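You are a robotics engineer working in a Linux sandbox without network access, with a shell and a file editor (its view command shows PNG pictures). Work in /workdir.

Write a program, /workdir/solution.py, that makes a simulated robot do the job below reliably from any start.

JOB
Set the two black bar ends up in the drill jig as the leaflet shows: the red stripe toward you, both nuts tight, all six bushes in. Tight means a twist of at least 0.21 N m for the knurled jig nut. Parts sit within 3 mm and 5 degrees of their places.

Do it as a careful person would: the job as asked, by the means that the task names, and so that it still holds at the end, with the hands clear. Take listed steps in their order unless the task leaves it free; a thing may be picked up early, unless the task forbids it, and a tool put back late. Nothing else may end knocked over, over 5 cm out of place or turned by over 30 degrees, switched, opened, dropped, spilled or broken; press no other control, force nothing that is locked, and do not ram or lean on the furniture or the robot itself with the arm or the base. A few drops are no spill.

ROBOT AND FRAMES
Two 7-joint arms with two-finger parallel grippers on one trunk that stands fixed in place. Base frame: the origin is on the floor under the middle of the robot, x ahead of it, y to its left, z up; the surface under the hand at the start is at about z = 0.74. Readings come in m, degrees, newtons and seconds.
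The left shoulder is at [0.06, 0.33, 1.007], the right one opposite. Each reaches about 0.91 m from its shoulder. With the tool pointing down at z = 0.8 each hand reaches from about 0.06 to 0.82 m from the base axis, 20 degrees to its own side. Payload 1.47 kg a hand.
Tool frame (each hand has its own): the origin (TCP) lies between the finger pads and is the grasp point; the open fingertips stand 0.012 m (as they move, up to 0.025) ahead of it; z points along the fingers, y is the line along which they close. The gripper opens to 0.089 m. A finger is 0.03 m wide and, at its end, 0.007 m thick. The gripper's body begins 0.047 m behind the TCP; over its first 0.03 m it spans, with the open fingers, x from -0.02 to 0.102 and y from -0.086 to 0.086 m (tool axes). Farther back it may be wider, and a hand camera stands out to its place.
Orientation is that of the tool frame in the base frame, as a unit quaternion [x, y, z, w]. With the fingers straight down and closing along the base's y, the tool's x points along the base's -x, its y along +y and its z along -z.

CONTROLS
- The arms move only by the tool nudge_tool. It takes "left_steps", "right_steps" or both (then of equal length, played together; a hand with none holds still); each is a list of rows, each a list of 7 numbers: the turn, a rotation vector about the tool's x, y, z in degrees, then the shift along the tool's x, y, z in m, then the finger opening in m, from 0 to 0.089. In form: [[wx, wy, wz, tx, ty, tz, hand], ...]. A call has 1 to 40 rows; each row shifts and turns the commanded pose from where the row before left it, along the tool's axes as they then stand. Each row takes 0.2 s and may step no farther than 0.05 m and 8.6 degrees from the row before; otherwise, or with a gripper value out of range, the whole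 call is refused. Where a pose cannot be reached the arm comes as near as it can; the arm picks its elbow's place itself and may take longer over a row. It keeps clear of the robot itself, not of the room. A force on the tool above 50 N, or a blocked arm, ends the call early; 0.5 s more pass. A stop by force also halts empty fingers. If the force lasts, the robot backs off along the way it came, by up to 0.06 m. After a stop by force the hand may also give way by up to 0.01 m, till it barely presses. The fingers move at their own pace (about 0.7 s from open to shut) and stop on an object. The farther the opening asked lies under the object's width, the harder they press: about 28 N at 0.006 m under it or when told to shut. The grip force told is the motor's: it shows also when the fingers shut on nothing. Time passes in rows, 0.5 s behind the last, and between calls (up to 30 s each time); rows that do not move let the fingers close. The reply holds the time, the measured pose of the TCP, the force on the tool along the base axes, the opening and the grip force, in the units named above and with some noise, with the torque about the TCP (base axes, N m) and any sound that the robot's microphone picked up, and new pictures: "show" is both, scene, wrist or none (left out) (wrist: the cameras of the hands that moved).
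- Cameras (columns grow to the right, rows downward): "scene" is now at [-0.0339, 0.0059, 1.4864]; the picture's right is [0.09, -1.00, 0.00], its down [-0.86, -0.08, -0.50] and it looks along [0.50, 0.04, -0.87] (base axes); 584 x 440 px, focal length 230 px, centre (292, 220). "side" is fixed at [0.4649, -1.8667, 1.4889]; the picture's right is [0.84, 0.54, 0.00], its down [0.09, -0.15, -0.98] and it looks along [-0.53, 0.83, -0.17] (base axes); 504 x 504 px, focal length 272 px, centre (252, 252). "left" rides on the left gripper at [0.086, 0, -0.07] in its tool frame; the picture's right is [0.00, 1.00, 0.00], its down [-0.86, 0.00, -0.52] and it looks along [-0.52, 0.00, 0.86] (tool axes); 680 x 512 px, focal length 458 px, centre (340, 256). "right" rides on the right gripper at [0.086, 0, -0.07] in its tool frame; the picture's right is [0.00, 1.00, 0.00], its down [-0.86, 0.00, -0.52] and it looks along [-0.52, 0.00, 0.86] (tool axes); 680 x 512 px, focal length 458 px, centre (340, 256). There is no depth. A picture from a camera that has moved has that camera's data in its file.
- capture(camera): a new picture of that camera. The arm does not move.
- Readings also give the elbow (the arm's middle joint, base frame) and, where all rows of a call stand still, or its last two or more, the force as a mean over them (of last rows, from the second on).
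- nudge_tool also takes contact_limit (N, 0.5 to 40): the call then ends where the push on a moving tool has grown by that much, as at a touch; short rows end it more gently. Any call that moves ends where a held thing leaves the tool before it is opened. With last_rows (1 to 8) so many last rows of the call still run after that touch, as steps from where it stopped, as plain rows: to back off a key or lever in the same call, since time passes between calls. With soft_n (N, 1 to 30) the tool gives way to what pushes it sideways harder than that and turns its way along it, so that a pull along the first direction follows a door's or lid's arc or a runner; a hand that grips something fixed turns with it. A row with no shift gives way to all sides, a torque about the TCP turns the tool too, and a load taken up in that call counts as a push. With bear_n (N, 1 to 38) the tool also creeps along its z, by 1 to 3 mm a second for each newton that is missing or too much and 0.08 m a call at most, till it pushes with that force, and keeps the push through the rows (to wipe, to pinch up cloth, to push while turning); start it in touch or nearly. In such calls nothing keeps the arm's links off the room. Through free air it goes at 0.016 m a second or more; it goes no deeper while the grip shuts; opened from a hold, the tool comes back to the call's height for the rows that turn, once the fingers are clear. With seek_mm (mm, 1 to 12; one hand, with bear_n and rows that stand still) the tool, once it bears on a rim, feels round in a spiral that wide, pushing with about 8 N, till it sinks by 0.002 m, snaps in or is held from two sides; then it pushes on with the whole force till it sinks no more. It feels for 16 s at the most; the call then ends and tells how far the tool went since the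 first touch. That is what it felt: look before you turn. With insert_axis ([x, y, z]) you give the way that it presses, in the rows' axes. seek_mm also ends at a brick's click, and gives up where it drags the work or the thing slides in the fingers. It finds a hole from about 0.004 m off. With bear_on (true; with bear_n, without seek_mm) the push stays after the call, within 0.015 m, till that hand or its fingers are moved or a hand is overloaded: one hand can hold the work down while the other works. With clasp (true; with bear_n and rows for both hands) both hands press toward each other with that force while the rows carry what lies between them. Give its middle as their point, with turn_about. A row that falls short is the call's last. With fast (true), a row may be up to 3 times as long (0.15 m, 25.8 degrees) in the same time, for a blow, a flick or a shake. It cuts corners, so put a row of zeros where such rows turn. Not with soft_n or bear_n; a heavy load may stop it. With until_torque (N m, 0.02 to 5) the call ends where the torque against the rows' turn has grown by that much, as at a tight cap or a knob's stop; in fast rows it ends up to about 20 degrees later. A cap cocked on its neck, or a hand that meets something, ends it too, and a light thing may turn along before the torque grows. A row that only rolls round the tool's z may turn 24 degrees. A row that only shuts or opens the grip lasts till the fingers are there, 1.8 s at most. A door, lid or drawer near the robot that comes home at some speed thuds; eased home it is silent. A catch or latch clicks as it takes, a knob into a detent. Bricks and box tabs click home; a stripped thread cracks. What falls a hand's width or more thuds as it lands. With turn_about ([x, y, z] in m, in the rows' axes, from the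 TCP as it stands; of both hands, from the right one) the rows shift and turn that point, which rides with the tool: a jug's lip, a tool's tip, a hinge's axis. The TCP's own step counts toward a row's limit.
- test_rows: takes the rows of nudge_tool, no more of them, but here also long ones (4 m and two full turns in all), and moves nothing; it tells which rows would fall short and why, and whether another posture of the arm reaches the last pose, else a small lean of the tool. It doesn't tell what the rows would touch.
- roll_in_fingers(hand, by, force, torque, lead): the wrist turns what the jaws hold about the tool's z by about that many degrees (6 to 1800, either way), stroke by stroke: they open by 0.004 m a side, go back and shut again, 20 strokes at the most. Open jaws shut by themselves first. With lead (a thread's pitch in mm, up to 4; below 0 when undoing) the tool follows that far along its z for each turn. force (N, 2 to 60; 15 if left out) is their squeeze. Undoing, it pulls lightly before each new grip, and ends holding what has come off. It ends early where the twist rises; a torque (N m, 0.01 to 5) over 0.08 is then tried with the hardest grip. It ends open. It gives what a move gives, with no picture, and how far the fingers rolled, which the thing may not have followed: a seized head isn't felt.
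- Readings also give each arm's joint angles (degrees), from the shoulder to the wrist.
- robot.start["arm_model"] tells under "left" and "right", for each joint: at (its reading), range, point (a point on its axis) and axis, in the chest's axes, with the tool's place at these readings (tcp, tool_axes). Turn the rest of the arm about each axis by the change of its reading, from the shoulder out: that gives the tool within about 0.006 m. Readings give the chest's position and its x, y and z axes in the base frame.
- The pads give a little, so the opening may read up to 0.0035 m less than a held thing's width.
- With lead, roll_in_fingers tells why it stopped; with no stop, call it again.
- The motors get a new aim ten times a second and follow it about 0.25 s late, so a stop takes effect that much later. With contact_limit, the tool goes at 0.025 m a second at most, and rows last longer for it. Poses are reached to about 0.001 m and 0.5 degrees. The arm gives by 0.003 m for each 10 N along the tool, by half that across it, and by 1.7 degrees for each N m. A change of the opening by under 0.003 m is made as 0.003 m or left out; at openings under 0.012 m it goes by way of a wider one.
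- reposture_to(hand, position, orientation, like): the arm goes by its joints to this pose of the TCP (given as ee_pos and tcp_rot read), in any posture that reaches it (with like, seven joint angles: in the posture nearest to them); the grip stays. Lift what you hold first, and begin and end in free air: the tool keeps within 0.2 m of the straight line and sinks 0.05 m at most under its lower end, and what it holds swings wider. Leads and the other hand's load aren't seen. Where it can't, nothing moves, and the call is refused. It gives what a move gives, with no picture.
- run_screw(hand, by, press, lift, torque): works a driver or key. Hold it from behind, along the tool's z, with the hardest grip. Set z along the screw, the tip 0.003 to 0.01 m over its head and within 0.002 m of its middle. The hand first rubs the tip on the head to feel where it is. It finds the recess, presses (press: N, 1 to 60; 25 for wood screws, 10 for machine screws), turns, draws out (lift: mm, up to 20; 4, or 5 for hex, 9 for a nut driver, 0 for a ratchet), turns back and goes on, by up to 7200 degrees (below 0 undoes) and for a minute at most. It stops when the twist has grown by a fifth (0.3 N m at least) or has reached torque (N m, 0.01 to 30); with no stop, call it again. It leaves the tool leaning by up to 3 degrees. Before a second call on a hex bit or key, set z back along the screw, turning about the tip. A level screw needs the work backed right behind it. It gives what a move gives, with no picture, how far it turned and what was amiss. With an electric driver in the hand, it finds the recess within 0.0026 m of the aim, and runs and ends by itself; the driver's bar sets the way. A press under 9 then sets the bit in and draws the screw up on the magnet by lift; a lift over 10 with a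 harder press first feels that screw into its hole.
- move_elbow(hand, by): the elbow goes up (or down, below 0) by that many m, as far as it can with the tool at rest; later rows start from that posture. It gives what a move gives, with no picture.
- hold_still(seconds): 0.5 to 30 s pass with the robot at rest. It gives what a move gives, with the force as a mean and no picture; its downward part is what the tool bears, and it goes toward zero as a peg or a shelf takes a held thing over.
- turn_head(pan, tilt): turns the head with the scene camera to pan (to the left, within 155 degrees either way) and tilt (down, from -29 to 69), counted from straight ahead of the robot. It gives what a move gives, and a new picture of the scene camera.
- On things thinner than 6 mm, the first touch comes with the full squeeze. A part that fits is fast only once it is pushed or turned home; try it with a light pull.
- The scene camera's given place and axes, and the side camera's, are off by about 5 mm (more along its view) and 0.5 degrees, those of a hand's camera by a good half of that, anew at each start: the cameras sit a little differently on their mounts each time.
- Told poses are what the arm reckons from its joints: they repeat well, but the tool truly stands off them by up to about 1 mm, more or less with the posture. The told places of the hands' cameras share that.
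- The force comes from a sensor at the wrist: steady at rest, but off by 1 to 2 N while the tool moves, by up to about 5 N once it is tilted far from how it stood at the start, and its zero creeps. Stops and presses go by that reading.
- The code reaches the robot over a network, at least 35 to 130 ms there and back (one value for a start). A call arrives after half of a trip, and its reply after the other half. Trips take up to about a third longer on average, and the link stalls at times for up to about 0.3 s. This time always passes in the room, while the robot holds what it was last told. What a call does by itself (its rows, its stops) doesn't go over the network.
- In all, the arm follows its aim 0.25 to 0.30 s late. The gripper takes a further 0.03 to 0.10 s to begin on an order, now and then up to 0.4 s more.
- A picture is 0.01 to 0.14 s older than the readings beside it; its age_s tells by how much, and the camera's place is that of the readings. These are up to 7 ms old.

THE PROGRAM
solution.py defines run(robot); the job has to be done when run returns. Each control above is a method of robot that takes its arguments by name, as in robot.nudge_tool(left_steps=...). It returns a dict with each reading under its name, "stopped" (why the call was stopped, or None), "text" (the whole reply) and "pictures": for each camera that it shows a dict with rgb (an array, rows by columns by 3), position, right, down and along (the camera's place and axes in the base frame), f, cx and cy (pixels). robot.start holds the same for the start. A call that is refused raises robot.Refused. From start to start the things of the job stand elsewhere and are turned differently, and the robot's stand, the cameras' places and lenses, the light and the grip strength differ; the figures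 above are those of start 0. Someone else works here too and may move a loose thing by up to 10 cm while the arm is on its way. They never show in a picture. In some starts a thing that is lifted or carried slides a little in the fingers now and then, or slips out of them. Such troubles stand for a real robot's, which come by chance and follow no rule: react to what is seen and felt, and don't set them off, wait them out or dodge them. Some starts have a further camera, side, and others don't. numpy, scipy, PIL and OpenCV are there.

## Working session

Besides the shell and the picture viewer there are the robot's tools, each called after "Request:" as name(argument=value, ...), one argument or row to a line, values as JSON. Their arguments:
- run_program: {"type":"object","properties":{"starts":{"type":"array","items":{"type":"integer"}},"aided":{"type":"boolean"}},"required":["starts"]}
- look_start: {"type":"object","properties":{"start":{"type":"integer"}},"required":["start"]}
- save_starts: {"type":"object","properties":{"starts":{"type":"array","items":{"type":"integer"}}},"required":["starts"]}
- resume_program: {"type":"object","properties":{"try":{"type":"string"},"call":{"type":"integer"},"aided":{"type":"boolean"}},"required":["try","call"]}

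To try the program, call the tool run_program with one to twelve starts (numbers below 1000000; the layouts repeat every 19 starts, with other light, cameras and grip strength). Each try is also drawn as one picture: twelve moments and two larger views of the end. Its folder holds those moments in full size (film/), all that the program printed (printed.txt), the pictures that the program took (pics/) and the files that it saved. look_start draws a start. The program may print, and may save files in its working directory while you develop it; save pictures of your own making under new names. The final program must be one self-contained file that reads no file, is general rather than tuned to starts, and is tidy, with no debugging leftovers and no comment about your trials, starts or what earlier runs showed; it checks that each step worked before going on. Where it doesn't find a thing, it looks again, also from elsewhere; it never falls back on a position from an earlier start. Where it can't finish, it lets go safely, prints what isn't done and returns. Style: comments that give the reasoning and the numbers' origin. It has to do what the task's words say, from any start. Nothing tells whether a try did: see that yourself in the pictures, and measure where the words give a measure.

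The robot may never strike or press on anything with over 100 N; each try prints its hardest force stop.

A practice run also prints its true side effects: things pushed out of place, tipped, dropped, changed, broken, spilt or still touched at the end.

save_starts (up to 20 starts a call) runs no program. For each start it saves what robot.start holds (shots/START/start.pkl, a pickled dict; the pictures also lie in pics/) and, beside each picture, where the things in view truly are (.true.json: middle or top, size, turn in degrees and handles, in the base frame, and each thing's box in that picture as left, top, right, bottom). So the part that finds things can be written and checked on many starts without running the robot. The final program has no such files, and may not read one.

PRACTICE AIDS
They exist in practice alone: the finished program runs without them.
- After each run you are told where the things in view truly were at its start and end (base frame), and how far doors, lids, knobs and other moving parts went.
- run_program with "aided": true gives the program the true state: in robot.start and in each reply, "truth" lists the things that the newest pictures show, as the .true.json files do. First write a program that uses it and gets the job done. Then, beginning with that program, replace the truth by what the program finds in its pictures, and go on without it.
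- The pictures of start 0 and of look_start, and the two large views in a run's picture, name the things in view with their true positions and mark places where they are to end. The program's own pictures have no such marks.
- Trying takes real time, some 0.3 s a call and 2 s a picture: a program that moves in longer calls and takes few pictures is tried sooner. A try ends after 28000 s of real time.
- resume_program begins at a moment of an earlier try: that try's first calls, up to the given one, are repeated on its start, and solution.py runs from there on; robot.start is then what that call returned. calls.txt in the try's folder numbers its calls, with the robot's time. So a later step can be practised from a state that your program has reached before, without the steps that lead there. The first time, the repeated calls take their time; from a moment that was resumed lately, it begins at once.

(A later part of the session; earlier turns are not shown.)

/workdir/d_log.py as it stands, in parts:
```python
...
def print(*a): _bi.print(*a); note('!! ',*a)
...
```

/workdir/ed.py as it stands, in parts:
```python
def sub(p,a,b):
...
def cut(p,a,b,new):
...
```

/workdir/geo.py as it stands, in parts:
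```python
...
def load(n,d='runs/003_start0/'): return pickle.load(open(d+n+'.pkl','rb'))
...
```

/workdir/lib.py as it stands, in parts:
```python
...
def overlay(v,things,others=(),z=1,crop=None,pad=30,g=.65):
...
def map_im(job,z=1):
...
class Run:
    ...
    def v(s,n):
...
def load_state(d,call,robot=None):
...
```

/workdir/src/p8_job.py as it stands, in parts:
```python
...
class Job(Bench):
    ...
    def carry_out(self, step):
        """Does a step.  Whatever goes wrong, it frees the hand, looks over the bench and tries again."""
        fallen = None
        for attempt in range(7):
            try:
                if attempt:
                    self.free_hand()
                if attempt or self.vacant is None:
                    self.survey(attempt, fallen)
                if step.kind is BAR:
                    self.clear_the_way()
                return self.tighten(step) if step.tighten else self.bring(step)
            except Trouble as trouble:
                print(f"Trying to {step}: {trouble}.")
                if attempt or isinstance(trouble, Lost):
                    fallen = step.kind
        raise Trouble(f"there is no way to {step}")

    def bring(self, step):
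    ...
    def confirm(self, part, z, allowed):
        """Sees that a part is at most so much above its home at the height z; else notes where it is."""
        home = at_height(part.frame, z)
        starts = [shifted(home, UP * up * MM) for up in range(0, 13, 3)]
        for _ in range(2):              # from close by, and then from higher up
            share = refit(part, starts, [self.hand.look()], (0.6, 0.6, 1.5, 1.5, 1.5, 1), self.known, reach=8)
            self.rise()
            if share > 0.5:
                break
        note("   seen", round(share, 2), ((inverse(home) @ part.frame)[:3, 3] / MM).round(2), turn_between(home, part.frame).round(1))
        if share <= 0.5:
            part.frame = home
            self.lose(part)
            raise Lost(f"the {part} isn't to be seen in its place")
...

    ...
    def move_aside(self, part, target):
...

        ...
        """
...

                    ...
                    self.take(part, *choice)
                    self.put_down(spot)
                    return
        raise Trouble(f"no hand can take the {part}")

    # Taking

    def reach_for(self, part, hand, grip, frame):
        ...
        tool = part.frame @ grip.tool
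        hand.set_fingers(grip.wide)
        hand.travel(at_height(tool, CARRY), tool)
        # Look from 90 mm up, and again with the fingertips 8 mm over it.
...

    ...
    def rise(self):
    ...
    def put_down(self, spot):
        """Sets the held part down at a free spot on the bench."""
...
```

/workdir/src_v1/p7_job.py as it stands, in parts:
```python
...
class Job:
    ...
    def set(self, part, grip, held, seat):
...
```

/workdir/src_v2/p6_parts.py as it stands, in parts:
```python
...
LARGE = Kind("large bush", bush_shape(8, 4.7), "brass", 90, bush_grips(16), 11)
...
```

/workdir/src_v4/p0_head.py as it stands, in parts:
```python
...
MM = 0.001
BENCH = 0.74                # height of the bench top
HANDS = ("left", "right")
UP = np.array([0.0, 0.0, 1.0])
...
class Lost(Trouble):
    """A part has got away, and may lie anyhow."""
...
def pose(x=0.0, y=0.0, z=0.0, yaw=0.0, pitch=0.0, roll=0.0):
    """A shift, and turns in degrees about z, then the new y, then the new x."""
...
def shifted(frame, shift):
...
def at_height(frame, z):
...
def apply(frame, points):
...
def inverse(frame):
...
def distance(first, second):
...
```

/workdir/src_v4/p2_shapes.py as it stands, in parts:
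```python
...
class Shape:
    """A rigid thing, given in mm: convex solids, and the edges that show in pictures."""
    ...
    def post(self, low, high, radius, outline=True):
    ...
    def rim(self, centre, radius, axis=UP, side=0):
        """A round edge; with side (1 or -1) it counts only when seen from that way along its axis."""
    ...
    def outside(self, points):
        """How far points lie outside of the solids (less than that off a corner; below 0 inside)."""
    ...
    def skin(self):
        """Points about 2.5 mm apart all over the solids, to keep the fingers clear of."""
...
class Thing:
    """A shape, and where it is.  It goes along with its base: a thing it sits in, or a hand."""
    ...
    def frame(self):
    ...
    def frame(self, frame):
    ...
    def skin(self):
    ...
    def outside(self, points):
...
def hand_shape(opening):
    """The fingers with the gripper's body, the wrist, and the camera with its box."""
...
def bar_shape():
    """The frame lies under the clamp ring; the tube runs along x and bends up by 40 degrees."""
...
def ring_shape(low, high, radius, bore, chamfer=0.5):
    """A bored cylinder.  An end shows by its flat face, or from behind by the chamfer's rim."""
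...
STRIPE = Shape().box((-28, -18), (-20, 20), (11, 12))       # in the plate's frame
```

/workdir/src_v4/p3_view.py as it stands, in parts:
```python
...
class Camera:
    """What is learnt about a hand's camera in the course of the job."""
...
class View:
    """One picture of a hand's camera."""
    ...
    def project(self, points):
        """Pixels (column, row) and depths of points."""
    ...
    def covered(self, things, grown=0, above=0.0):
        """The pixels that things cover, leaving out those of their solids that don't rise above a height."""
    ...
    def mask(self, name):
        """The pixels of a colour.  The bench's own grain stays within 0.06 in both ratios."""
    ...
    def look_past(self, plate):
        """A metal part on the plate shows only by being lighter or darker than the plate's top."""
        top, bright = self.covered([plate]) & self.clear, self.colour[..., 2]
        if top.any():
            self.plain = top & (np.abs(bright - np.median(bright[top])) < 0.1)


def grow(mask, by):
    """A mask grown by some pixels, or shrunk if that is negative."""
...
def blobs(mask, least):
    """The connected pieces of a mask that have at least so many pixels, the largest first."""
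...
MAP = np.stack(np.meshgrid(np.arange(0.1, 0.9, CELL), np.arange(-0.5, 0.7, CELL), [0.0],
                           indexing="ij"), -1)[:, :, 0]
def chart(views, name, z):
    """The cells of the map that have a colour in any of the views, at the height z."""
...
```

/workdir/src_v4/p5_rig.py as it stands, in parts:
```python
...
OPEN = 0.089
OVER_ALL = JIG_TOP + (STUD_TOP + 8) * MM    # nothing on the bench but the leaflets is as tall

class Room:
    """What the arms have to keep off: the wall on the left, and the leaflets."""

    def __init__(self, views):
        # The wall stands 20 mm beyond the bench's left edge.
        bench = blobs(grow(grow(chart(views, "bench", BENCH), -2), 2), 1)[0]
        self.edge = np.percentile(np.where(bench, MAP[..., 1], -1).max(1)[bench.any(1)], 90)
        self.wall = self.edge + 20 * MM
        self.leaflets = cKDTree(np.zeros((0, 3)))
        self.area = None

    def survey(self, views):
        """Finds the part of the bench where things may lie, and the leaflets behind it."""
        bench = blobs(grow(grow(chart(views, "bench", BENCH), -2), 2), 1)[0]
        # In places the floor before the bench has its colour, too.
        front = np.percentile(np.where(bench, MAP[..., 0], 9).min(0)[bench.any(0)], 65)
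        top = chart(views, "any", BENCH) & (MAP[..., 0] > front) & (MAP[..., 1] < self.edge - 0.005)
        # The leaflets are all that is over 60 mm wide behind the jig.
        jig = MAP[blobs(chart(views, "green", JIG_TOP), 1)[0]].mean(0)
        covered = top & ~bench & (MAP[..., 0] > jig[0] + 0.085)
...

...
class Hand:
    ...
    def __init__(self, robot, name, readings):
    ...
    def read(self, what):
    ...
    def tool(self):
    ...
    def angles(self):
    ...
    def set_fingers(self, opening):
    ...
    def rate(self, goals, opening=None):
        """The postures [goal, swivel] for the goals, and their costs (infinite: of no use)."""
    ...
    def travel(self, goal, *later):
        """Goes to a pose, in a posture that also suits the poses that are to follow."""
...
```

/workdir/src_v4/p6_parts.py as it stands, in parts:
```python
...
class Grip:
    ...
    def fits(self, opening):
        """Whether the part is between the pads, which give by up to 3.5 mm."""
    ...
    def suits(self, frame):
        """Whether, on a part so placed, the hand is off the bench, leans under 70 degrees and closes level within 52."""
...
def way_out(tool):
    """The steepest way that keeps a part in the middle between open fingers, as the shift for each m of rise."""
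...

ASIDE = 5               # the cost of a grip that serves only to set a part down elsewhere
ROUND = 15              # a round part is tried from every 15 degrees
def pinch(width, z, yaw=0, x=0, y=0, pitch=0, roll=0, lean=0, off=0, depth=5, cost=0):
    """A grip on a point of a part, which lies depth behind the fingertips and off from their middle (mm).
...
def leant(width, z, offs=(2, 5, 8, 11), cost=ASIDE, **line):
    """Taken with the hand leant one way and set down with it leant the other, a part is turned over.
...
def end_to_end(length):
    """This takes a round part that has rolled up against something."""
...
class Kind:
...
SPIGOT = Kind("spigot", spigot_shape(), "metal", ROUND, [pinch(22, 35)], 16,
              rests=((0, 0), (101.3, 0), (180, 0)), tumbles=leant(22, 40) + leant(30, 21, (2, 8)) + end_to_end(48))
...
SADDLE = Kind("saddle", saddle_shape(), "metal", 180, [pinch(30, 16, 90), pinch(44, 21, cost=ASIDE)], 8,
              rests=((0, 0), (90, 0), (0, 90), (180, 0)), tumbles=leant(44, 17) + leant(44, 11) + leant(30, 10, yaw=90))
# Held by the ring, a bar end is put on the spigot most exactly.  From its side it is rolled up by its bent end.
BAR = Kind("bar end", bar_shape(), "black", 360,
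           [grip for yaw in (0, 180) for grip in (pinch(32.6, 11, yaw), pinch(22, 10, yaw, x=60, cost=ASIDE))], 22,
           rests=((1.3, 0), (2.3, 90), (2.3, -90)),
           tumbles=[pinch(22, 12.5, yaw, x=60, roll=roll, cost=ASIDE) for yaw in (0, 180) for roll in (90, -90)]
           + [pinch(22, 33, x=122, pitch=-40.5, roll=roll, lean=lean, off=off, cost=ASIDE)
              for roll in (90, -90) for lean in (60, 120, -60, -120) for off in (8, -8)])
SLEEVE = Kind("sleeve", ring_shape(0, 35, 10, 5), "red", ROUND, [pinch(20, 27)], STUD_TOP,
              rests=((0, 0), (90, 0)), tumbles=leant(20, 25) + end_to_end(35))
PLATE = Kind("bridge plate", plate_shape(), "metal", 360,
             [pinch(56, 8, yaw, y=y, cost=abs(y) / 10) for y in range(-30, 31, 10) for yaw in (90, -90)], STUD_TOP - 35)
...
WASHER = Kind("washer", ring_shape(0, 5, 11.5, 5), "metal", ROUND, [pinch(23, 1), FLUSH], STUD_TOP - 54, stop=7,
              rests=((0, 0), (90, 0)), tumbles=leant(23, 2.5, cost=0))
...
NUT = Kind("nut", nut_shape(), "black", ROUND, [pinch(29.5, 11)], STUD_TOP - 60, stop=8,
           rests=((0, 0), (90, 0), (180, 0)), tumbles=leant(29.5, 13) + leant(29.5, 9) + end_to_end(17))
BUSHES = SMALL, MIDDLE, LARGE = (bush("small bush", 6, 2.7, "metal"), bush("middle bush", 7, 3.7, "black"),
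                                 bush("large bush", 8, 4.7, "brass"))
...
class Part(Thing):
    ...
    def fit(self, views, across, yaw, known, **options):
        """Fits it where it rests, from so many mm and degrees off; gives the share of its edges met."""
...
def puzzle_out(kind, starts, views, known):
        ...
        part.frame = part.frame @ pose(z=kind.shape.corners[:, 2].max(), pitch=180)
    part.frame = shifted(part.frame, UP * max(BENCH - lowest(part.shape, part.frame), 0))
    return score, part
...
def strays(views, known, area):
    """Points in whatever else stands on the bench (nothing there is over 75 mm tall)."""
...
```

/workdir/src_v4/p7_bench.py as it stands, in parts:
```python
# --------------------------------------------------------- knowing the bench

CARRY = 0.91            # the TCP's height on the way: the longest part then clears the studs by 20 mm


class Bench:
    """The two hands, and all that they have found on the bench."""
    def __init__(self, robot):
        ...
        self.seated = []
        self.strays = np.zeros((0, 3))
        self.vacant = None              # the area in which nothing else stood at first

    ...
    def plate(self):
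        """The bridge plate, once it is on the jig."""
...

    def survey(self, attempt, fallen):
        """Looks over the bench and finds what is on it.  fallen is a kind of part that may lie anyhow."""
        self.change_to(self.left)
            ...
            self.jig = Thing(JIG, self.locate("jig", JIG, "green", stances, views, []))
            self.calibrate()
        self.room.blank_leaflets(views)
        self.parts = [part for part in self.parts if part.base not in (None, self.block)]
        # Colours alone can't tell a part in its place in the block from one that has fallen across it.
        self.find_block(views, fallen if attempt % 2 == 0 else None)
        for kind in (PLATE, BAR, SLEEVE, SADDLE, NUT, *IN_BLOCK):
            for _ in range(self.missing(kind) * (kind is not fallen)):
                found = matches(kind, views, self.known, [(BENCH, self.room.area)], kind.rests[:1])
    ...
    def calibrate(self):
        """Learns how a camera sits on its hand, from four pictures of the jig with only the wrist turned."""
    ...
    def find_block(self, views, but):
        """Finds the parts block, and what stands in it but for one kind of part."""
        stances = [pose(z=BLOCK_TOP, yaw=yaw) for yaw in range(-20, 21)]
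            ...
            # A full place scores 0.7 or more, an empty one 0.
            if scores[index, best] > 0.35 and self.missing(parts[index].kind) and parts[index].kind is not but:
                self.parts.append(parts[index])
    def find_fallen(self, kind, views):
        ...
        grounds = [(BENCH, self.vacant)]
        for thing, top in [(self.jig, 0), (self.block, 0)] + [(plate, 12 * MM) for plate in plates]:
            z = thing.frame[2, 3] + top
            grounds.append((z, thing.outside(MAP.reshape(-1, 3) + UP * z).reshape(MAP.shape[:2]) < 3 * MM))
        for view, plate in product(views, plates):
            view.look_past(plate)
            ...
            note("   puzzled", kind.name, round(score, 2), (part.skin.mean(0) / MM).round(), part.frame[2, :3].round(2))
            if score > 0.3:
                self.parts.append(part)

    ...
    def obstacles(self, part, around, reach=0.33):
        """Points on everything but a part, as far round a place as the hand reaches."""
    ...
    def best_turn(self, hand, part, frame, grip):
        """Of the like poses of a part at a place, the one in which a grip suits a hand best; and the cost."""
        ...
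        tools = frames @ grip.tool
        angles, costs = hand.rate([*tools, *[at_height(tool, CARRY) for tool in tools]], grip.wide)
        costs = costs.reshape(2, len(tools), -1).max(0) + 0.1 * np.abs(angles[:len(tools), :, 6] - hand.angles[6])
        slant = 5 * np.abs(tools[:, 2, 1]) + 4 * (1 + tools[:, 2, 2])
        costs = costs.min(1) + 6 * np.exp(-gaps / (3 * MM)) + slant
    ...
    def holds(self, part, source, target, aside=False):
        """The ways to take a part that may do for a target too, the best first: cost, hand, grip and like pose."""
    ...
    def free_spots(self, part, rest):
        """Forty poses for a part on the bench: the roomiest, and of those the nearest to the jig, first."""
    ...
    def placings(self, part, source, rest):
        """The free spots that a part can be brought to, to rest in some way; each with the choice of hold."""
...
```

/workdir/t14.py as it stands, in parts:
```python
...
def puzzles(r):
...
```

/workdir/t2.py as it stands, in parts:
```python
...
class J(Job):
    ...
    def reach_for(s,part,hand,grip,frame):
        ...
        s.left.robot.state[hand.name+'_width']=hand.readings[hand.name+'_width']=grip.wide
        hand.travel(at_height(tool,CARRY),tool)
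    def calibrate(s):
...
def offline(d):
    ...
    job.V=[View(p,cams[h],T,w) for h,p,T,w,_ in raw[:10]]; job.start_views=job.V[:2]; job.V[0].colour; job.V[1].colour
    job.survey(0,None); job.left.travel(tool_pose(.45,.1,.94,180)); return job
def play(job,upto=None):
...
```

View /workdir/v/p.png

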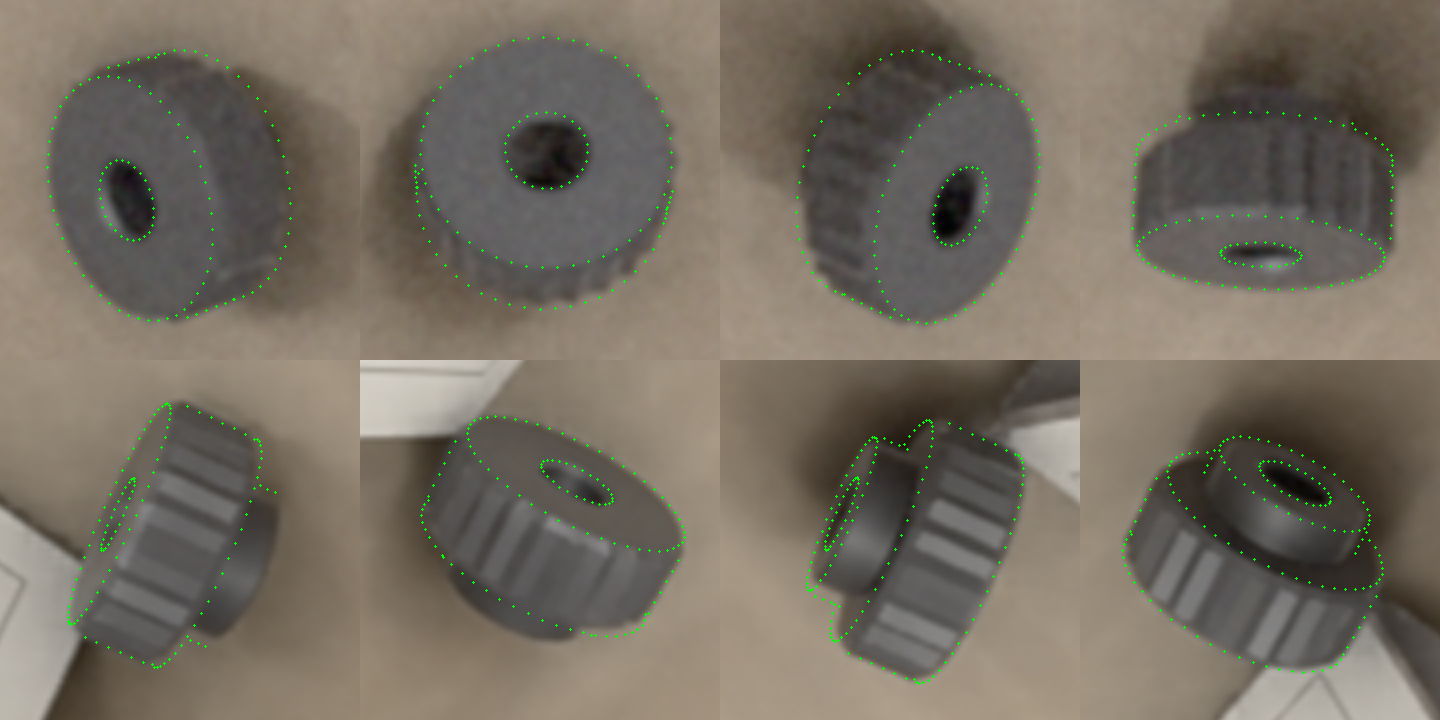

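```bash
cd /workdir && export OPENBLAS_NUM_THREADS=1; diff <(grep -A4 "def nut_shape" src_v3/p2_shapes.py) <(grep -A4 "def nut_shape" src/p2_shapes.py); grep -n "NUT = " src_v3/p6_parts.py; cat > t16.py <<'EOF'
from t14 import *
cases=[]
for run in ('017_start20','017_start25','017_start24','017_start26','017_start28','017_start22'):
    r=Run(run)
    for V,n,I in puzzles(r):
        if n=='nut':
            b=max(I,key=lambda i:r.fits[i]['share']); t,views,O=r.fit(b)
            if t.frame[2,2]<.9: cases.append(('side',t.frame,views,[],(1,1,1,3,3,3)))
    best={}
    for i,f in enumerate(r.fits):
        if f['name']=='nut' and f['who'] in('confirm','see_hold','reach_for') and len(f['views'])==1:
            k=(f['who'],f['views'][0])
            if k not in best or f['share']>r.fits[best[k]]['share']: best[k]=i
    for (who,_),i in best.items():
        t,views,O=r.fit(i)
        if r.fits[i]['share']>.35 and t.frame[2,2]>.9: cases.append((who,t.frame,views,[o for o in O if distance(o.frame,t.frame)<.1],(1,1,1,.5,.5,0)))
def mk(p):
    low,boss,bore,rad,face,top=p
    s=Shape().post(low,top-.7,rad).post(low,top,face,outline=False).post(0,low,boss)
    s.rim((0,0,top),face,side=1).rim((0,0,top),bore,side=1).rim((0,0,low),rad).rim((0,0,top-.7),rad,side=-1)
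    return s.rim((0,0,0),boss-.3,side=-1).rim((0,0,0),bore,side=-1)
def score(shape):
    S={}
    for who,F,V,O,sl in cases: S.setdefault(who,[]).append(fit(Thing(shape,F),V,sl,O,reach=3))
    return {k:round(float(np.mean(v)),3) for k,v in S.items()}
print(len(cases),score(NUT.shape))
p=[6,9,4.6,14.7,14,17]; best=score(mk(p)); print(p,best)
for rep in range(2):
  for j,d in enumerate((.4,.3,.3,.2,.2,.3)):
    for sg in (1,-1):
        while True:
            q=list(p); q[j]=round(q[j]+sg*d,2); s=score(mk(q))
            if sum(s.values())>sum(best.values())+.005: p,best=q,s; print(p,best,flush=True)
            else: break
EOF
timeout 550 python3 t16.py
```

```text
2c2,4
<     return ring_shape(5, 17, 14.7, 5, chamfer=0.7).post(0, 5, 10, outline=False)
---
>     """A knurled head on a boss."""
>     shape = ring_shape(5, 17, 14.7, 4.6, chamfer=0.7).post(0, 5, 10)
>     return shape.rim((0, 0, 0), 9.7, side=-1).rim((0, 0, 0), 4.6, side=-1)
4,5d5
< 
< def bush_shape(radius, bore):
102:NUT = Kind("nut", nut_shape(), "black", ROUND, [pinch(29.5, 11)], STUD_TOP - 60, stop=8,
130 {'side': 0.599, 'reach_for': 0.575, 'see_hold': 0.585, 'confirm': 0.56}
[6, 9, 4.6, 14.7, 14, 17] {'side': 0.678, 'reach_for': 0.59, 'see_hold': 0.574, 'confirm': 0.564}
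[6.4, 9, 4.6, 14.7, 14, 17] {'side': 0.734, 'reach_for': 0.616, 'see_hold': 0.626, 'confirm': 0.581}
[6.8, 9, 4.6, 14.7, 14, 17] {'side': 0.746, 'reach_for': 0.635, 'see_hold': 0.645, 'confirm': 0.59}
[6.8, 9, 4.9, 14.7, 14, 17] {'side': 0.769, 'reach_for': 0.737, 'see_hold': 0.706, 'confirm': 0.661}
[6.8, 9, 5.2, 14.7, 14, 17] {'side': 0.753, 'reach_for': 0.745, 'see_hold': 0.761, 'confirm': 0.694}
[6.8, 9, 5.2, 14.9, 14, 17] {'side': 0.756, 'reach_for': 0.76, 'see_hold': 0.75, 'confirm': 0.71}
[6.8, 9, 5.2, 14.9, 14, 16.7] {'side': 0.751, 'reach_for': 0.77, 'see_hold': 0.752, 'confirm': 0.721}
```

```bash
cd /workdir && python3 - <<'EOF'
import glob,re
for f in sorted(glob.glob('runs/01[4-7]_start*/log.txt')):
    L=open(f).read().split('\n')
    for i,l in enumerate(L):
        if 'has left the fingers' in l and not any('DROP' in x for x in L[i-3:i]):
            C=[x for x in L[max(0,i-14):i] if x.startswith('   c')][-3:]
            print(f[5:16],l.split(':')[0][25:],' | '.join(re.sub(r"\{.*?\}|F \[.*?\]|q3 \S+|c\d+ ",'',c).strip()[:95].replace('  ',' ') for c in C))
EOF
```

```text
014_start21  l nudge5 t146 [441.1 343.3 793.4] w30.0 | l nudge5 t147 [440.3 343.3 910.6] w30.0 | l repos t149 [511.9 277.2 917.2] w23.1 STOP stopped (left hand): the held thing left the too
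014_start30  l nudge2 t177 [678.9 88.7 775.4] w30.1 | l nudge5 t178 [679.  89.5 793.2] w30.1 | l nudge5 t180 [679.1 89.3 910.7] w22.4 STOP stopped in row 5 (left hand): the held thing le
015_start34 left washer l nudge5 t485 [350.1 299.8 813.5] w22.0 | l nudge4 t486 [350. 300.5 909.6] w22.0 | l repos t489 [492. 180.9 946.7] w16.4 STOP stopped (left hand): the held thing left the too
015_start34 right washer l nudge5 t651 [ 340.5 -110.  813.1] w22.0 | l nudge4 t653 [ 340. -110.  909.5] w22.0 | l repos t654 [567.8 -25.2 911.3] w14.8 STOP stopped (left hand): the held thing left the too
016_start33 left spigot r nudge2 t84 [242.4 284.2 801.4] w21.6 | r nudge5 t86 [242.1 283.7 819.9] w21.6 | r nudge4 t87 [242.1 283.7 899.3] w15.2 STOP stopped in row 4 (right hand): the held thing le
016_start33 right spigot r nudge5 t172 [243.3 -16.3 818.3] w21.6 | r nudge4 t173 [243.5 -16.4 909.6] w21.6 | r repos t175 [398.2 111.3 915. ] w15.2 STOP stopped (right hand): the held thing left the to
016_start34 left spigot l nudge2 t62 [348.2 244.1 802. ] w21.6 | l nudge5 t64 [348.1 243.7 820.3] w21.6 | l nudge4 t65 [347.6 244.1 889.9] w15.2 STOP stopped in row 4 (left hand): the held thing lef
016_start44 right small bush r nudge6 t1042 [363.6 -69.4 788.9] w19.2 | r nudge2 t1044 [363.6 -69.4 789. ] w12.0 | r nudge5 t1045 [363.7 -69.4 807. ] w5.1 STOP stopped in row 5 (right hand): the held thing l
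017_start30 left saddle l nudge2 t143 [536.4 212.1 777.6] w30.1 | l nudge5 t145 [536.7 212.5 795.6] w30.1 | l nudge5 t147 [536.6 212.3 911.3] w22.7 STOP stopped in row 5 (left hand): the held thing le
017_start30 left sleeve l nudge2 t759 [648.8 198.5 787.4] w19.5 | l nudge5 t761 [648.9 198.1 806.5] w19.5 | l nudge5 t763 [648.5 198.5 909.9] w12.8 STOP stopped in row 5 (left hand): the held thing le
```

```bash
cd /workdir && export OPENBLAS_NUM_THREADS=1; python3 - <<'EOF'
from ed import *
cut('p2_shapes.py','''    shape = ring_shape(5, 17, 14.7, 4.6''','''def bush_shape''','''    shape = Shape().post(0, 7, 9).post(7, 16.3, 14.9).post(7, 17, 14, outline=False)
    shape.rim((0, 0, 17), 14, side=1).rim((0, 0, 17), 5.1, side=1).rim((0, 0, 16.3), 14.9, side=-1)
    return shape.rim((0, 0, 7), 14.9).rim((0, 0, 0), 8.7, side=-1).rim((0, 0, 0), 5.1, side=-1)


''')
sub('p6_parts.py','''rests=((0, 0), (90, 0), (180, 0)), tumbles=leant(29.5, 13) + leant(29.5, 9) + end_to_end(17))''','''rests=((0, 0), (49, 0), (90, 0), (180, 0)), tumbles=leant(29.5, 13) + leant(29.5, 10.5) + end_to_end(17))''')
EOF
cat > t17.py <<'EOF'
from t14 import *
from t2 import J
import re
def replay(run,step_text,nth=0):
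    """state at a step, and the view groups of its nth survey"""
    d=glob.glob(f'/workdir/runs/{run}*')[0]; L=open(d+'/log.txt').read().split('\n')
    i=next(k for k,l in enumerate(L) if l.startswith('== carry_out') and step_text in l); call=int(L[i+1].split()[1])
    job=load_state(run,call); job.__class__=J; r=Run(run)
    for h in job.hands: r.cams[h.name]=h.camera
    r.cache={}
    n=1; k=0; groups=None
    for j,l in enumerate(L):
        if j>i and l.startswith('== survey'):
            if k==nth: groups=[[]]
            k+=1
        if "'show': 'wrist'" in l:
            n+=1
            if groups is not None: groups[-1].append(n)
        if groups is not None and l.startswith('   stock'): break
    V=groups[0]; over=[n for n in V if r.raw[n][2][2,3]>1.05]; close=[n for n in V if r.raw[n][2][2,3]<.93]
    job.overview=lambda a:[r.v(n) for n in over]
    def close_views(spot,height):
        vs=[r.v(n) for n in close if np.linalg.norm((r.raw[n][2][:3,3]-spot)[:2])<.03][:4]
        if not vs: print('   (no close views at',(spot*1e3).round(),')')
        return vs
    job.close_views=close_views; job.change_to=lambda h: setattr(job,'hand',h)
    return job,r
import lib
def note(*a): print(*a)
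lib.note=note
EOF
cat > t18.py <<'EOF'
from t17 import *
job,r=replay('017_start22','left large bush',0)
job.survey(1,LARGE); part=[p for p in job.parts if p.base is None][0]; print(part.frame)
for rest in LARGE.rests:
    spots=job.free_spots(part,rest); H=job.holds(part,part.frame,spots[0],aside=True); print(rest,len(spots),len(H),len(list(job.placings(part,part.frame,rest))))
im=map_im(job,2); cv2.imwrite('v/p.png',im[350:800,400:1100])
print('strays near',job.strays[np.linalg.norm(job.strays[:,:2]-part.frame[:2,3],axis=1)<.05])
EOF
python3 t18.py | head -30
```

```text
   puzzled large bush 0.69 [364. 122. 748.] [-0.67 -0.74  0.02]
[[ 0.1743 -0.1266  0.9765  0.3513]
 [-0.7175  0.6629  0.214   0.1192]
 [-0.6744 -0.738   0.0247  0.7479]
 [ 0.      0.      0.      1.    ]]
(0, 0) 40 0 0
(90, 0) 40 0 0
(180, 0) 40 0 0
strays near []
```

```bash
cd /workdir && export OPENBLAS_NUM_THREADS=1; python3 - <<'EOF'
from ed import *
sub('p6_parts.py','''    part.frame = shifted(part.frame, UP * max(BENCH''','''    if kind.repeats <= 90:      # how a round part is turned about its axis doesn't show, so its y is taken as level
        part.frame = part.frame @ pose(yaw=np.degrees(np.arctan2(part.frame[2, 1], part.frame[2, 0])))
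    part.frame = shifted(part.frame, UP * max(BENCH''')
sub('p7_bench.py','''        for thing, top in [(self.jig, 0), (self.block, 0)] + [(plate, 12 * MM) for plate in plates]:
            z = thing.frame[2, 3] + top
            grounds.append((z, thing.outside(MAP.reshape(-1, 3) + UP * z).reshape(MAP.shape[:2]) < 3 * MM))
''','''        # It may lie on the block, on the plate, on the jig, or on what stands up to 35 mm high in the jig.
        for thing, top in [(self.block, 0), *product(plates, [12]), *product([self.jig], (0, 18, 35))]:
            area = thing.outside(MAP.reshape(-1, 3) + UP * thing.frame[2, 3]).reshape(MAP.shape[:2]) < 3 * MM
            grounds.append((thing.frame[2, 3] + top * MM, area))
''')
sub('p3_view.py','''        """A metal part on the plate shows only by being lighter or darker than the plate's top."""''','''        """A metal part on the plate shows only by being lighter or darker than its top; its stripe is no part."""''')
sub('p3_view.py','''            self.plain = top & (np.abs(bright - np.median(bright[top])) < 0.1)''','''            self.plain = top & (np.abs(bright - np.median(bright[top])) < 0.1)
            self.plain |= self.covered([Thing(STRIPE, plate.frame)], 3) & self.mask("red")''')
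EOF
cat > t18.py <<'EOF'
from t17 import *
K={k.name:k for k in (SPIGOT,SADDLE,BAR,SLEEVE,PLATE,WASHER,NUT,*BUSHES)}
run,step,nth,kind=sys.argv[1:5]
job,r=replay(run,step,int(nth)); kind=K[kind]; t0=time.time()
job.survey(1,kind); print('%.0fs'%(time.time()-t0))
ims=[]
for part in [p for p in job.parts if p.kind is kind and p.base is None]:
    print(part,(part.frame[:3,3]*1e3).round(),part.frame[2,:3].round(2))
    for v in job.close_views(part.skin.mean(0),0):
        c=np.clip(v.project(part.skin.mean(0))[0].astype(int),0,(679,511)); im=overlay(v,[part],job.known,2); h=220 if kind in(BAR,PLATE) else 80
        ims.append(cv2.resize(cv2.copyMakeBorder(im,600,600,600,600,0)[600+2*(c[1]-h):600+2*(c[1]+h),600+2*(c[0]-h):600+2*(c[0]+h)],(320,320),interpolation=cv2.INTER_AREA))
if ims: cv2.imwrite('v/%s.png'%run,np.hstack(ims[-4:]))
job.line=''; t0=time.time()
try: job.bring(job.todo[0]); print('ok',job.line)
except Trouble as e: print('FAIL',e,job.line)
print('%.0fs'%(time.time()-t0))
EOF
(python3 t18.py 017_start19 "right sleeve" 0 sleeve; python3 t18.py 017_start22 "left large bush" 0 "large bush" ) > o1.txt 2>&1 &
python3 t18.py 017_start29 "bridge plate" 1 "bridge plate"; python3 t14.py 017_start29; wait; cat o1.txt
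```

```text
   (no close views at [528. 133.   0.] )
   puzzled bridge plate 0.56 [525. 132. 818.] [-0.04  0.31  0.95]
36s
bridge plate [525. 134. 812.] [-0.04  0.31  0.95]
   (no close views at [525. 132. 818.] )
ok  bri:l6
1s
0 saddle [28, 29, 30, 31] 0.85 [615. 139. 756.] [-1.  0.  0.]
1 bridge plate [91, 92, 93, 94] 0.24 [527. 112. 768.] [-0.13  0.22  0.97]
   puzzled sleeve 0.84 [475. 170. 799.] [ 0.85 -0.    0.53]
16s
sleeve [475. 154. 789.] [ 0.85 -0.    0.53]
ok  sle:lL33>(320,180) sle:l0
24s
   puzzled large bush 0.69 [364. 122. 748.] [1.   0.   0.02]
15s
large bush [351. 119. 748.] [1.   0.   0.02]
ok  lar:lL4>(500,-39 side) lar:lL5>(640,200 side) lar:lL65>(660,180) lar:l3
20s
```

```bash
cd /workdir && export OPENBLAS_NUM_THREADS=1; python3 - <<'EOF'
from ed import *
cut('p6_parts.py','''# Held by the ring''','''SLEEVE =''','''# Held by the ring, a bar end is put on the spigot most exactly.  From its side it is rolled up by its bent end.
# From its back it can be rolled only by 40 degrees, from where it topples onto its side.
BAR = Kind("bar end", bar_shape(), "black", 360,
           [grip for yaw in (0, 180) for grip in (pinch(32.6, 11, yaw), pinch(22, 10, yaw, x=60, cost=ASIDE))], 22,
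           rests=((1.3, 0), (2.3, 90), (2.3, -90), (-8, 140), (-10, 180)),
           tumbles=[pinch(22, 12.5, yaw, x=x, roll=roll, cost=ASIDE + abs(x - 60) / 20)
                    for x, yaw, roll in product((35, 60, 80), (0, 180), range(0, 360, 30))]
           + [pinch(22, 33, x=122, pitch=-40.5, roll=roll, lean=lean, off=off, cost=ASIDE)
              for roll, lean, off in product((90, -90), (60, 120, -60, -120), (8, -8))])
''')
sub('p8_job.py','''                    self.put_down(spot)
                    return
''','''                    self.put_down(spot)
                    if spot[2, 2] < -0.5:
                        raise Lost(f"the {part} was set down where it may topple")
                    return
''')
sub('p6_parts.py','''ASIDE = 5 ''','''def stations(tool):
    """The poses on the way down to a grip: at the height for carrying, at 90 mm over it, and there."""
    return [at_height(tool, CARRY), shifted(tool, way_out(tool) * 0.09), tool]


ASIDE = 5 ''')
sub('p7_bench.py','''CARRY = 0.91            # the TCP's height on the way: the longest part then clears the studs by 20 mm


''','')
sub('p7_bench.py','''# --------------------------------------------------------- knowing the bench

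''','''# --------------------------------------------------------- knowing the bench

''')
sub('p5_rig.py','''OVER_ALL =''','''CARRY = 0.91        # the TCP's height on the way: the longest part then clears the studs by 20 mm
OVER_ALL =''')
sub('p7_bench.py','''        angles, costs = hand.rate([*tools, *[at_height(tool, CARRY) for tool in tools]], grip.wide)
        costs = costs.reshape(2, len(tools), -1).max(0) + 0.1 * np.abs(angles[:len(tools), :, 6] - hand.angles[6])
''','''        angles, costs = hand.rate([station for tool in tools for station in stations(tool)], grip.wide)
        costs = costs.reshape(len(tools), 3, -1).max(1) + 0.1 * np.abs(angles[::3, :, 6] - hand.angles[6])
''')
sub('p8_job.py','''        hand.set_fingers(grip.wide)
        hand.travel(at_height(tool, CARRY), tool)''','''        hand.set_fingers(grip.wide)
        hand.travel(*stations(tool))''')
sub('p8_job.py','''            self.rise()
            hand.travel(at_height(tool, CARRY), tool)''','''            self.rise()
            hand.travel(*stations(tool))''')
# kinds that have fallen stay suspect
sub('p8_job.py','''        fallen = None
        for attempt in range(7):''','''        for attempt in range(10):''')
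sub('p8_job.py','self.survey(attempt, fallen)','self.survey(attempt)')
sub('p8_job.py','fallen = step.kind','self.fallen.add(step.kind)')
sub('p7_bench.py','''        self.strays = np.zeros((0, 3))
''','''        self.fallen = set()             # the kinds of part of which one may lie anyhow
        self.strays = np.zeros((0, 3))
''')
sub('p7_bench.py','''    def survey(self, attempt, fallen):
        """Looks over the bench and finds what is on it.  fallen is a kind of part that may lie anyhow."""''','''    def survey(self, attempt):
        """Looks over the bench and finds what is on it."""''')
sub('p7_bench.py','fallen if attempt % 2 == 0 else None','self.fallen if attempt % 2 == 0 else ()')
sub('p7_bench.py','(kind is not fallen)','(kind not in self.fallen)')
sub('p7_bench.py','but for one kind of part','but for some kinds of part')
sub('p7_bench.py','parts[index].kind is not but','parts[index].kind not in but')
sub('p7_bench.py','''            if score > 0.3:
                self.parts.append(part)''','''            if score > 0.35:
                self.parts.append(part)''')
sub('/workdir/t2.py','job.survey(0,None)','job.survey(0)')
s=open('t2.py').read().replace('hand.travel(at_height(tool,CARRY),tool)','hand.travel(*stations(tool))'); open('t2.py','w').write(s)
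sub('/workdir/t18.py','job.survey(1,kind)','job.fallen={kind}; job.survey(1)')
EOF
grep -A8 "== reach_for sleeve\[571" runs/017_start30/log.txt | head -9 | cut -c1-200
(python3 t18.py 017_start30 "right bar end" 0 "bar end"; python3 t18.py 017_start23 "right bar end" 0 "bar end" ) > o1.txt 2>&1 &
cat > t19.py <<'EOF'
from t17 import *
job,r=replay('017_start30','right sleeve',0); print(job.room.edge,job.room.wall)
job.fallen={SLEEVE}; job.survey(1); part=[p for p in job.parts if p.kind is SLEEVE][0]
for c,h,g,F in job.holds(part,part.frame,job.free_spots(part,(90,0))[0],aside=True)[:4]: T=F@g.tool; print(round(c,1),h.name,g.width,g.pinch[:3,3]); print(T)
EOF
python3 t19.py; wait; cat o1.txt
```

```text
== reach_for sleeve[571.7 491.1 749.7]
   c468 r repos  t1119 [ 299.6 -420.3 1149.5] F [-0.2  0.8 -0.9] w88.8 q3 0  
   c469 l nudge2  t1120 [ 420.  300. 1500.] F [0.2 0.9 3.2] w41.6 q3 20  
   c470 l repos  t1123 [ 379.9  170.  1049.6] F [-0.8 -0.1  0.2] w41.6 q3 -1  
   c471 l repos  t1125 [583.7 469.3 906.7] F [ -4.9 -15.4  -3.8] w42.9 q3 -59  
   c472 l nudge10 {'contact_limit': 6} t1126 [583.7 469.2 907.1] F [-0.6 -3.1  0.9] w41.6 q3 -59 STOP stopped in row 3 (left hand): TOUCH 
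!!  Trying to put in the right sleeve: the fingers met something over the sleeve.
== free_hand
   c473 l nudge2  t1127 [583.6 469.2 906.2] F [-0.3 -2.   0.4] w48.8 q3 -59  
0.4900000000000009 0.5100000000000009
   (no close views at [589. 471.   0.] )
   puzzled sleeve 0.76 [590. 489. 753.] [ 0.99 -0.    0.16]
13.7 left 0.035 [-0.011   0.      0.0213]
[[-0.0888  0.9824  0.1642  0.5844]
 [ 0.5111 -0.0965  0.8541  0.4768]
 [ 0.8549  0.1598 -0.4936  0.7725]
 [ 0.      0.      0.      1.    ]]
   puzzled bar end 0.64 [537. -76. 760.] [ 0.18 -0.03 -0.98]
27s
bar end [590. -92. 767.] [ 0.18 -0.03 -0.98]
FAIL the bar end was set down where it may topple  bar:lL11>(560,240 side)
4s
   puzzled bar end 0.64 [371. -13. 755.] [-0.06 -1.    0.07]
26s
bar end [424.   1. 757.] [-0.06 -1.    0.07]
FAIL no hand can take the bar end 
4s
```

```bash
cd /workdir && export OPENBLAS_NUM_THREADS=1; python3 - <<'EOF'
from ed import *
sub('p6_parts.py','''product((90, -90), (60, 120, -60, -120), (8, -8))])''','''product((90, -90), range(0, 360, 30), (8, -8))])''')
EOF
python3 t18.py 017_start23 "right bar end" 0 "bar end" > o1.txt 2>&1 &
cat > t19.py <<'EOF'
from t2 import *
for d in sorted(glob.glob('runs/01[4-7]_start*')):
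    raw=pickle.load(open(d+'/views.pkl','rb')); cams={h:Camera() for h in HANDS}; V=[View(p,cams[h],T,w) for h,p,T,w,_ in raw[:10]]
    F=pickle.load(open(d+'/fits.pkl','rb')); e0=Room(V[:2]).edge; e1=Room(V[2:6]).edge
    cams['left'].mount=F[0]['mount']; e2=Room(V[2:6]).edge;  e3=Room(V[:1]+V[2:6]).edge
    print(d[5:],*['%.0f'%((e*1e3+50-5)%50+5) for e in (e0,e1,e2,e3)],end=' | ')
EOF
python3 t19.py; wait; cat o1.txt
```

```text
014_start19 34 34 34 34 | 014_start20 34 34 34 36 | 014_start21 32 36 36 36 | 014_start22 30 36 36 36 | 014_start23 30 32 36 36 | 014_start24 32 36 34 34 | 014_start25 28 38 34 34 | 014_start26 34 34 36 36 | 014_start27 32 30 34 36 | 014_start28 42 44 36 36 | 014_start29 40 38 36 40 | 014_start30 40 40 36 36 | 015_start31 34 36 34 34 | 015_start32 32 38 36 36 | 015_start33 36 40 36 36 | 015_start34 28 40 38 38 | 015_start35 32 36 36 36 | 015_start36 32 32 36 36 | 015_start37 30 38 34 34 | 015_start38 40 36 34 36 | 015_start39 36 32 34 34 | 015_start40 34 36 36 36 | 016_start33 36 42 36 36 | 016_start34 28 40 38 38 | 016_start36 32 32 36 36 | 016_start41 36 36 34 34 | 016_start42 34 34 36 36 | 016_start43 34 36 36 36 | 016_start44 44 44 34 36 | 016_start45 34 34 34 36 | 017_start19 34 34 34 34 | 017_start20 34 34 34 36 | 017_start21 32 36 36 36 | 017_start22 30 36 34 34 | 017_start23 30 34 36 36 | 017_start24 32 36 34 34 | 017_start25 28 38 34 34 | 017_start26 34 36 36 36 | 017_start27 32 30 34 36 | 017_start28 42 44 36 36 | 017_start29 40 38 36 40 | 017_start30 40 40 34 34 |    puzzled bar end 0.64 [371. -13. 755.] [-0.06 -1.    0.07]
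26s
bar end [424.   1. 757.] [-0.06 -1.    0.07]
FAIL no hand can take the bar end 
4s
```

```bash
cd /workdir && export OPENBLAS_NUM_THREADS=1; python3 - <<'EOF'
from ed import *
cut('p5_rig.py','''    def __init__(self, views):
        # The wall''','''        # In places the floor''','''    def __init__(self, views):
        self.find_bench(views)
        self.leaflets = cKDTree(np.zeros((0, 3)))
        self.area = None

    def find_bench(self, views):
        """Gives the cells of the map where the bare bench shows.  The wall stands 15 mm beyond its left edge."""
        bench = blobs(grow(grow(chart(views, "bench", BENCH), -2), 2), 1)[0]
        self.edge = np.percentile(np.where(bench, MAP[..., 1], -1).max(1)[bench.any(1)], 90)
        self.wall = self.edge + 15 * MM
        return bench

    def survey(self, views):
        """Finds the part of the bench where things may lie, and the leaflets behind it."""
        bench = self.find_bench(views)
''')
sub('p7_bench.py','''            self.calibrate()
        self.room.blank''','''            self.calibrate()
            self.room.survey(views + self.start_views)      # now to 2 mm instead of 8
        self.room.blank''')
EOF
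cat > t19.py <<'EOF'
from t17 import *
job,r=replay('017_start23','right bar end',0)
job.fallen={BAR}; job.survey(1); part=[p for p in job.parts if p.kind is BAR][0]
pts=job.obstacles(part,part.frame)
for g in BAR.fallen_grips:
    if g.suits(part.frame):
        T=part.frame@g.tool; sh=hand_shape(g.wide); o=sh.outside(apply(inverse(T),pts)); i=o.argmin()
        print(((g.tool@g.pinch)[:3,3]*1e3).round(),T[2,1:3].round(2),round(o[i]*1e3,1),(pts[i]*1e3).round(),(apply(inverse(T),pts[i])*1e3).round(),np.isfinite(job.best_turn(job.left,part,part.frame,g)[0]))
EOF
python3 t19.py
```

```text
   puzzled bar end 0.64 [371. -13. 755.] [-0.06 -1.    0.07]
[35.  0. 12.] [-0.43 -0.9 ] 0.5 [395.  10. 760.] [  5. -20.  25.] False
[35.  0. 12.] [ 0.07 -1.  ] -1.4 [395.  10. 760.] [  5. -20.  14.] False
[35.  0. 12.] [-0.07 -1.  ] -1.4 [395.  10. 760.] [-5. 20. 14.] False
[35.  0. 12.] [ 0.43 -0.9 ] 0.5 [395.  10. 760.] [-5. 20. 25.] False
[60.  0. 12.] [ 0.07 -1.  ] -2.9 [361.  10. 752.] [ -4. -19.  20.] False
[60.  0. 12.] [-0.07 -1.  ] -2.9 [361.  10. 752.] [ 4. 19. 20.] False
[122.   0.  33.] [ 0.1 -1. ] -5.8 [281. -15. 761.] [ -1. -20.   8.] False
[122.   0.  33.] [ 0.1 -1. ] -0.9 [283. -13. 760.] [-14. -21.   9.] False
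[122.   0.  33.] [ 0.1  -0.86] -3.2 [281. -18. 761.] [-12. -18.   5.] False
[122.   0.  33.] [ 0.1 -0.5] -6.4 [271. -20. 771.] [  1. -21.  -8.] False
[122.   0.  33.] [ 0.1  -0.86] -3.2 [281. -18. 761.] [ -7. -18.  15.] False
[122.   0.  33.] [-0.1  -0.86] -3.2 [281. -18. 761.] [12. 18.  5.] False
[122.   0.  33.] [-0.1 -1. ] -0.9 [283. -13. 760.] [14. 21.  9.] False
[122.   0.  33.] [-0.1 -1. ] -5.8 [281. -15. 761.] [ 1. 20.  8.] False
[122.   0.  33.] [-0.1  -0.86] -3.2 [281. -18. 761.] [ 7. 18. 15.] False
[122.   0.  33.] [-0.1 -0.5] -2.9 [284. -15. 760.] [ 5. 19. 21.] False
```

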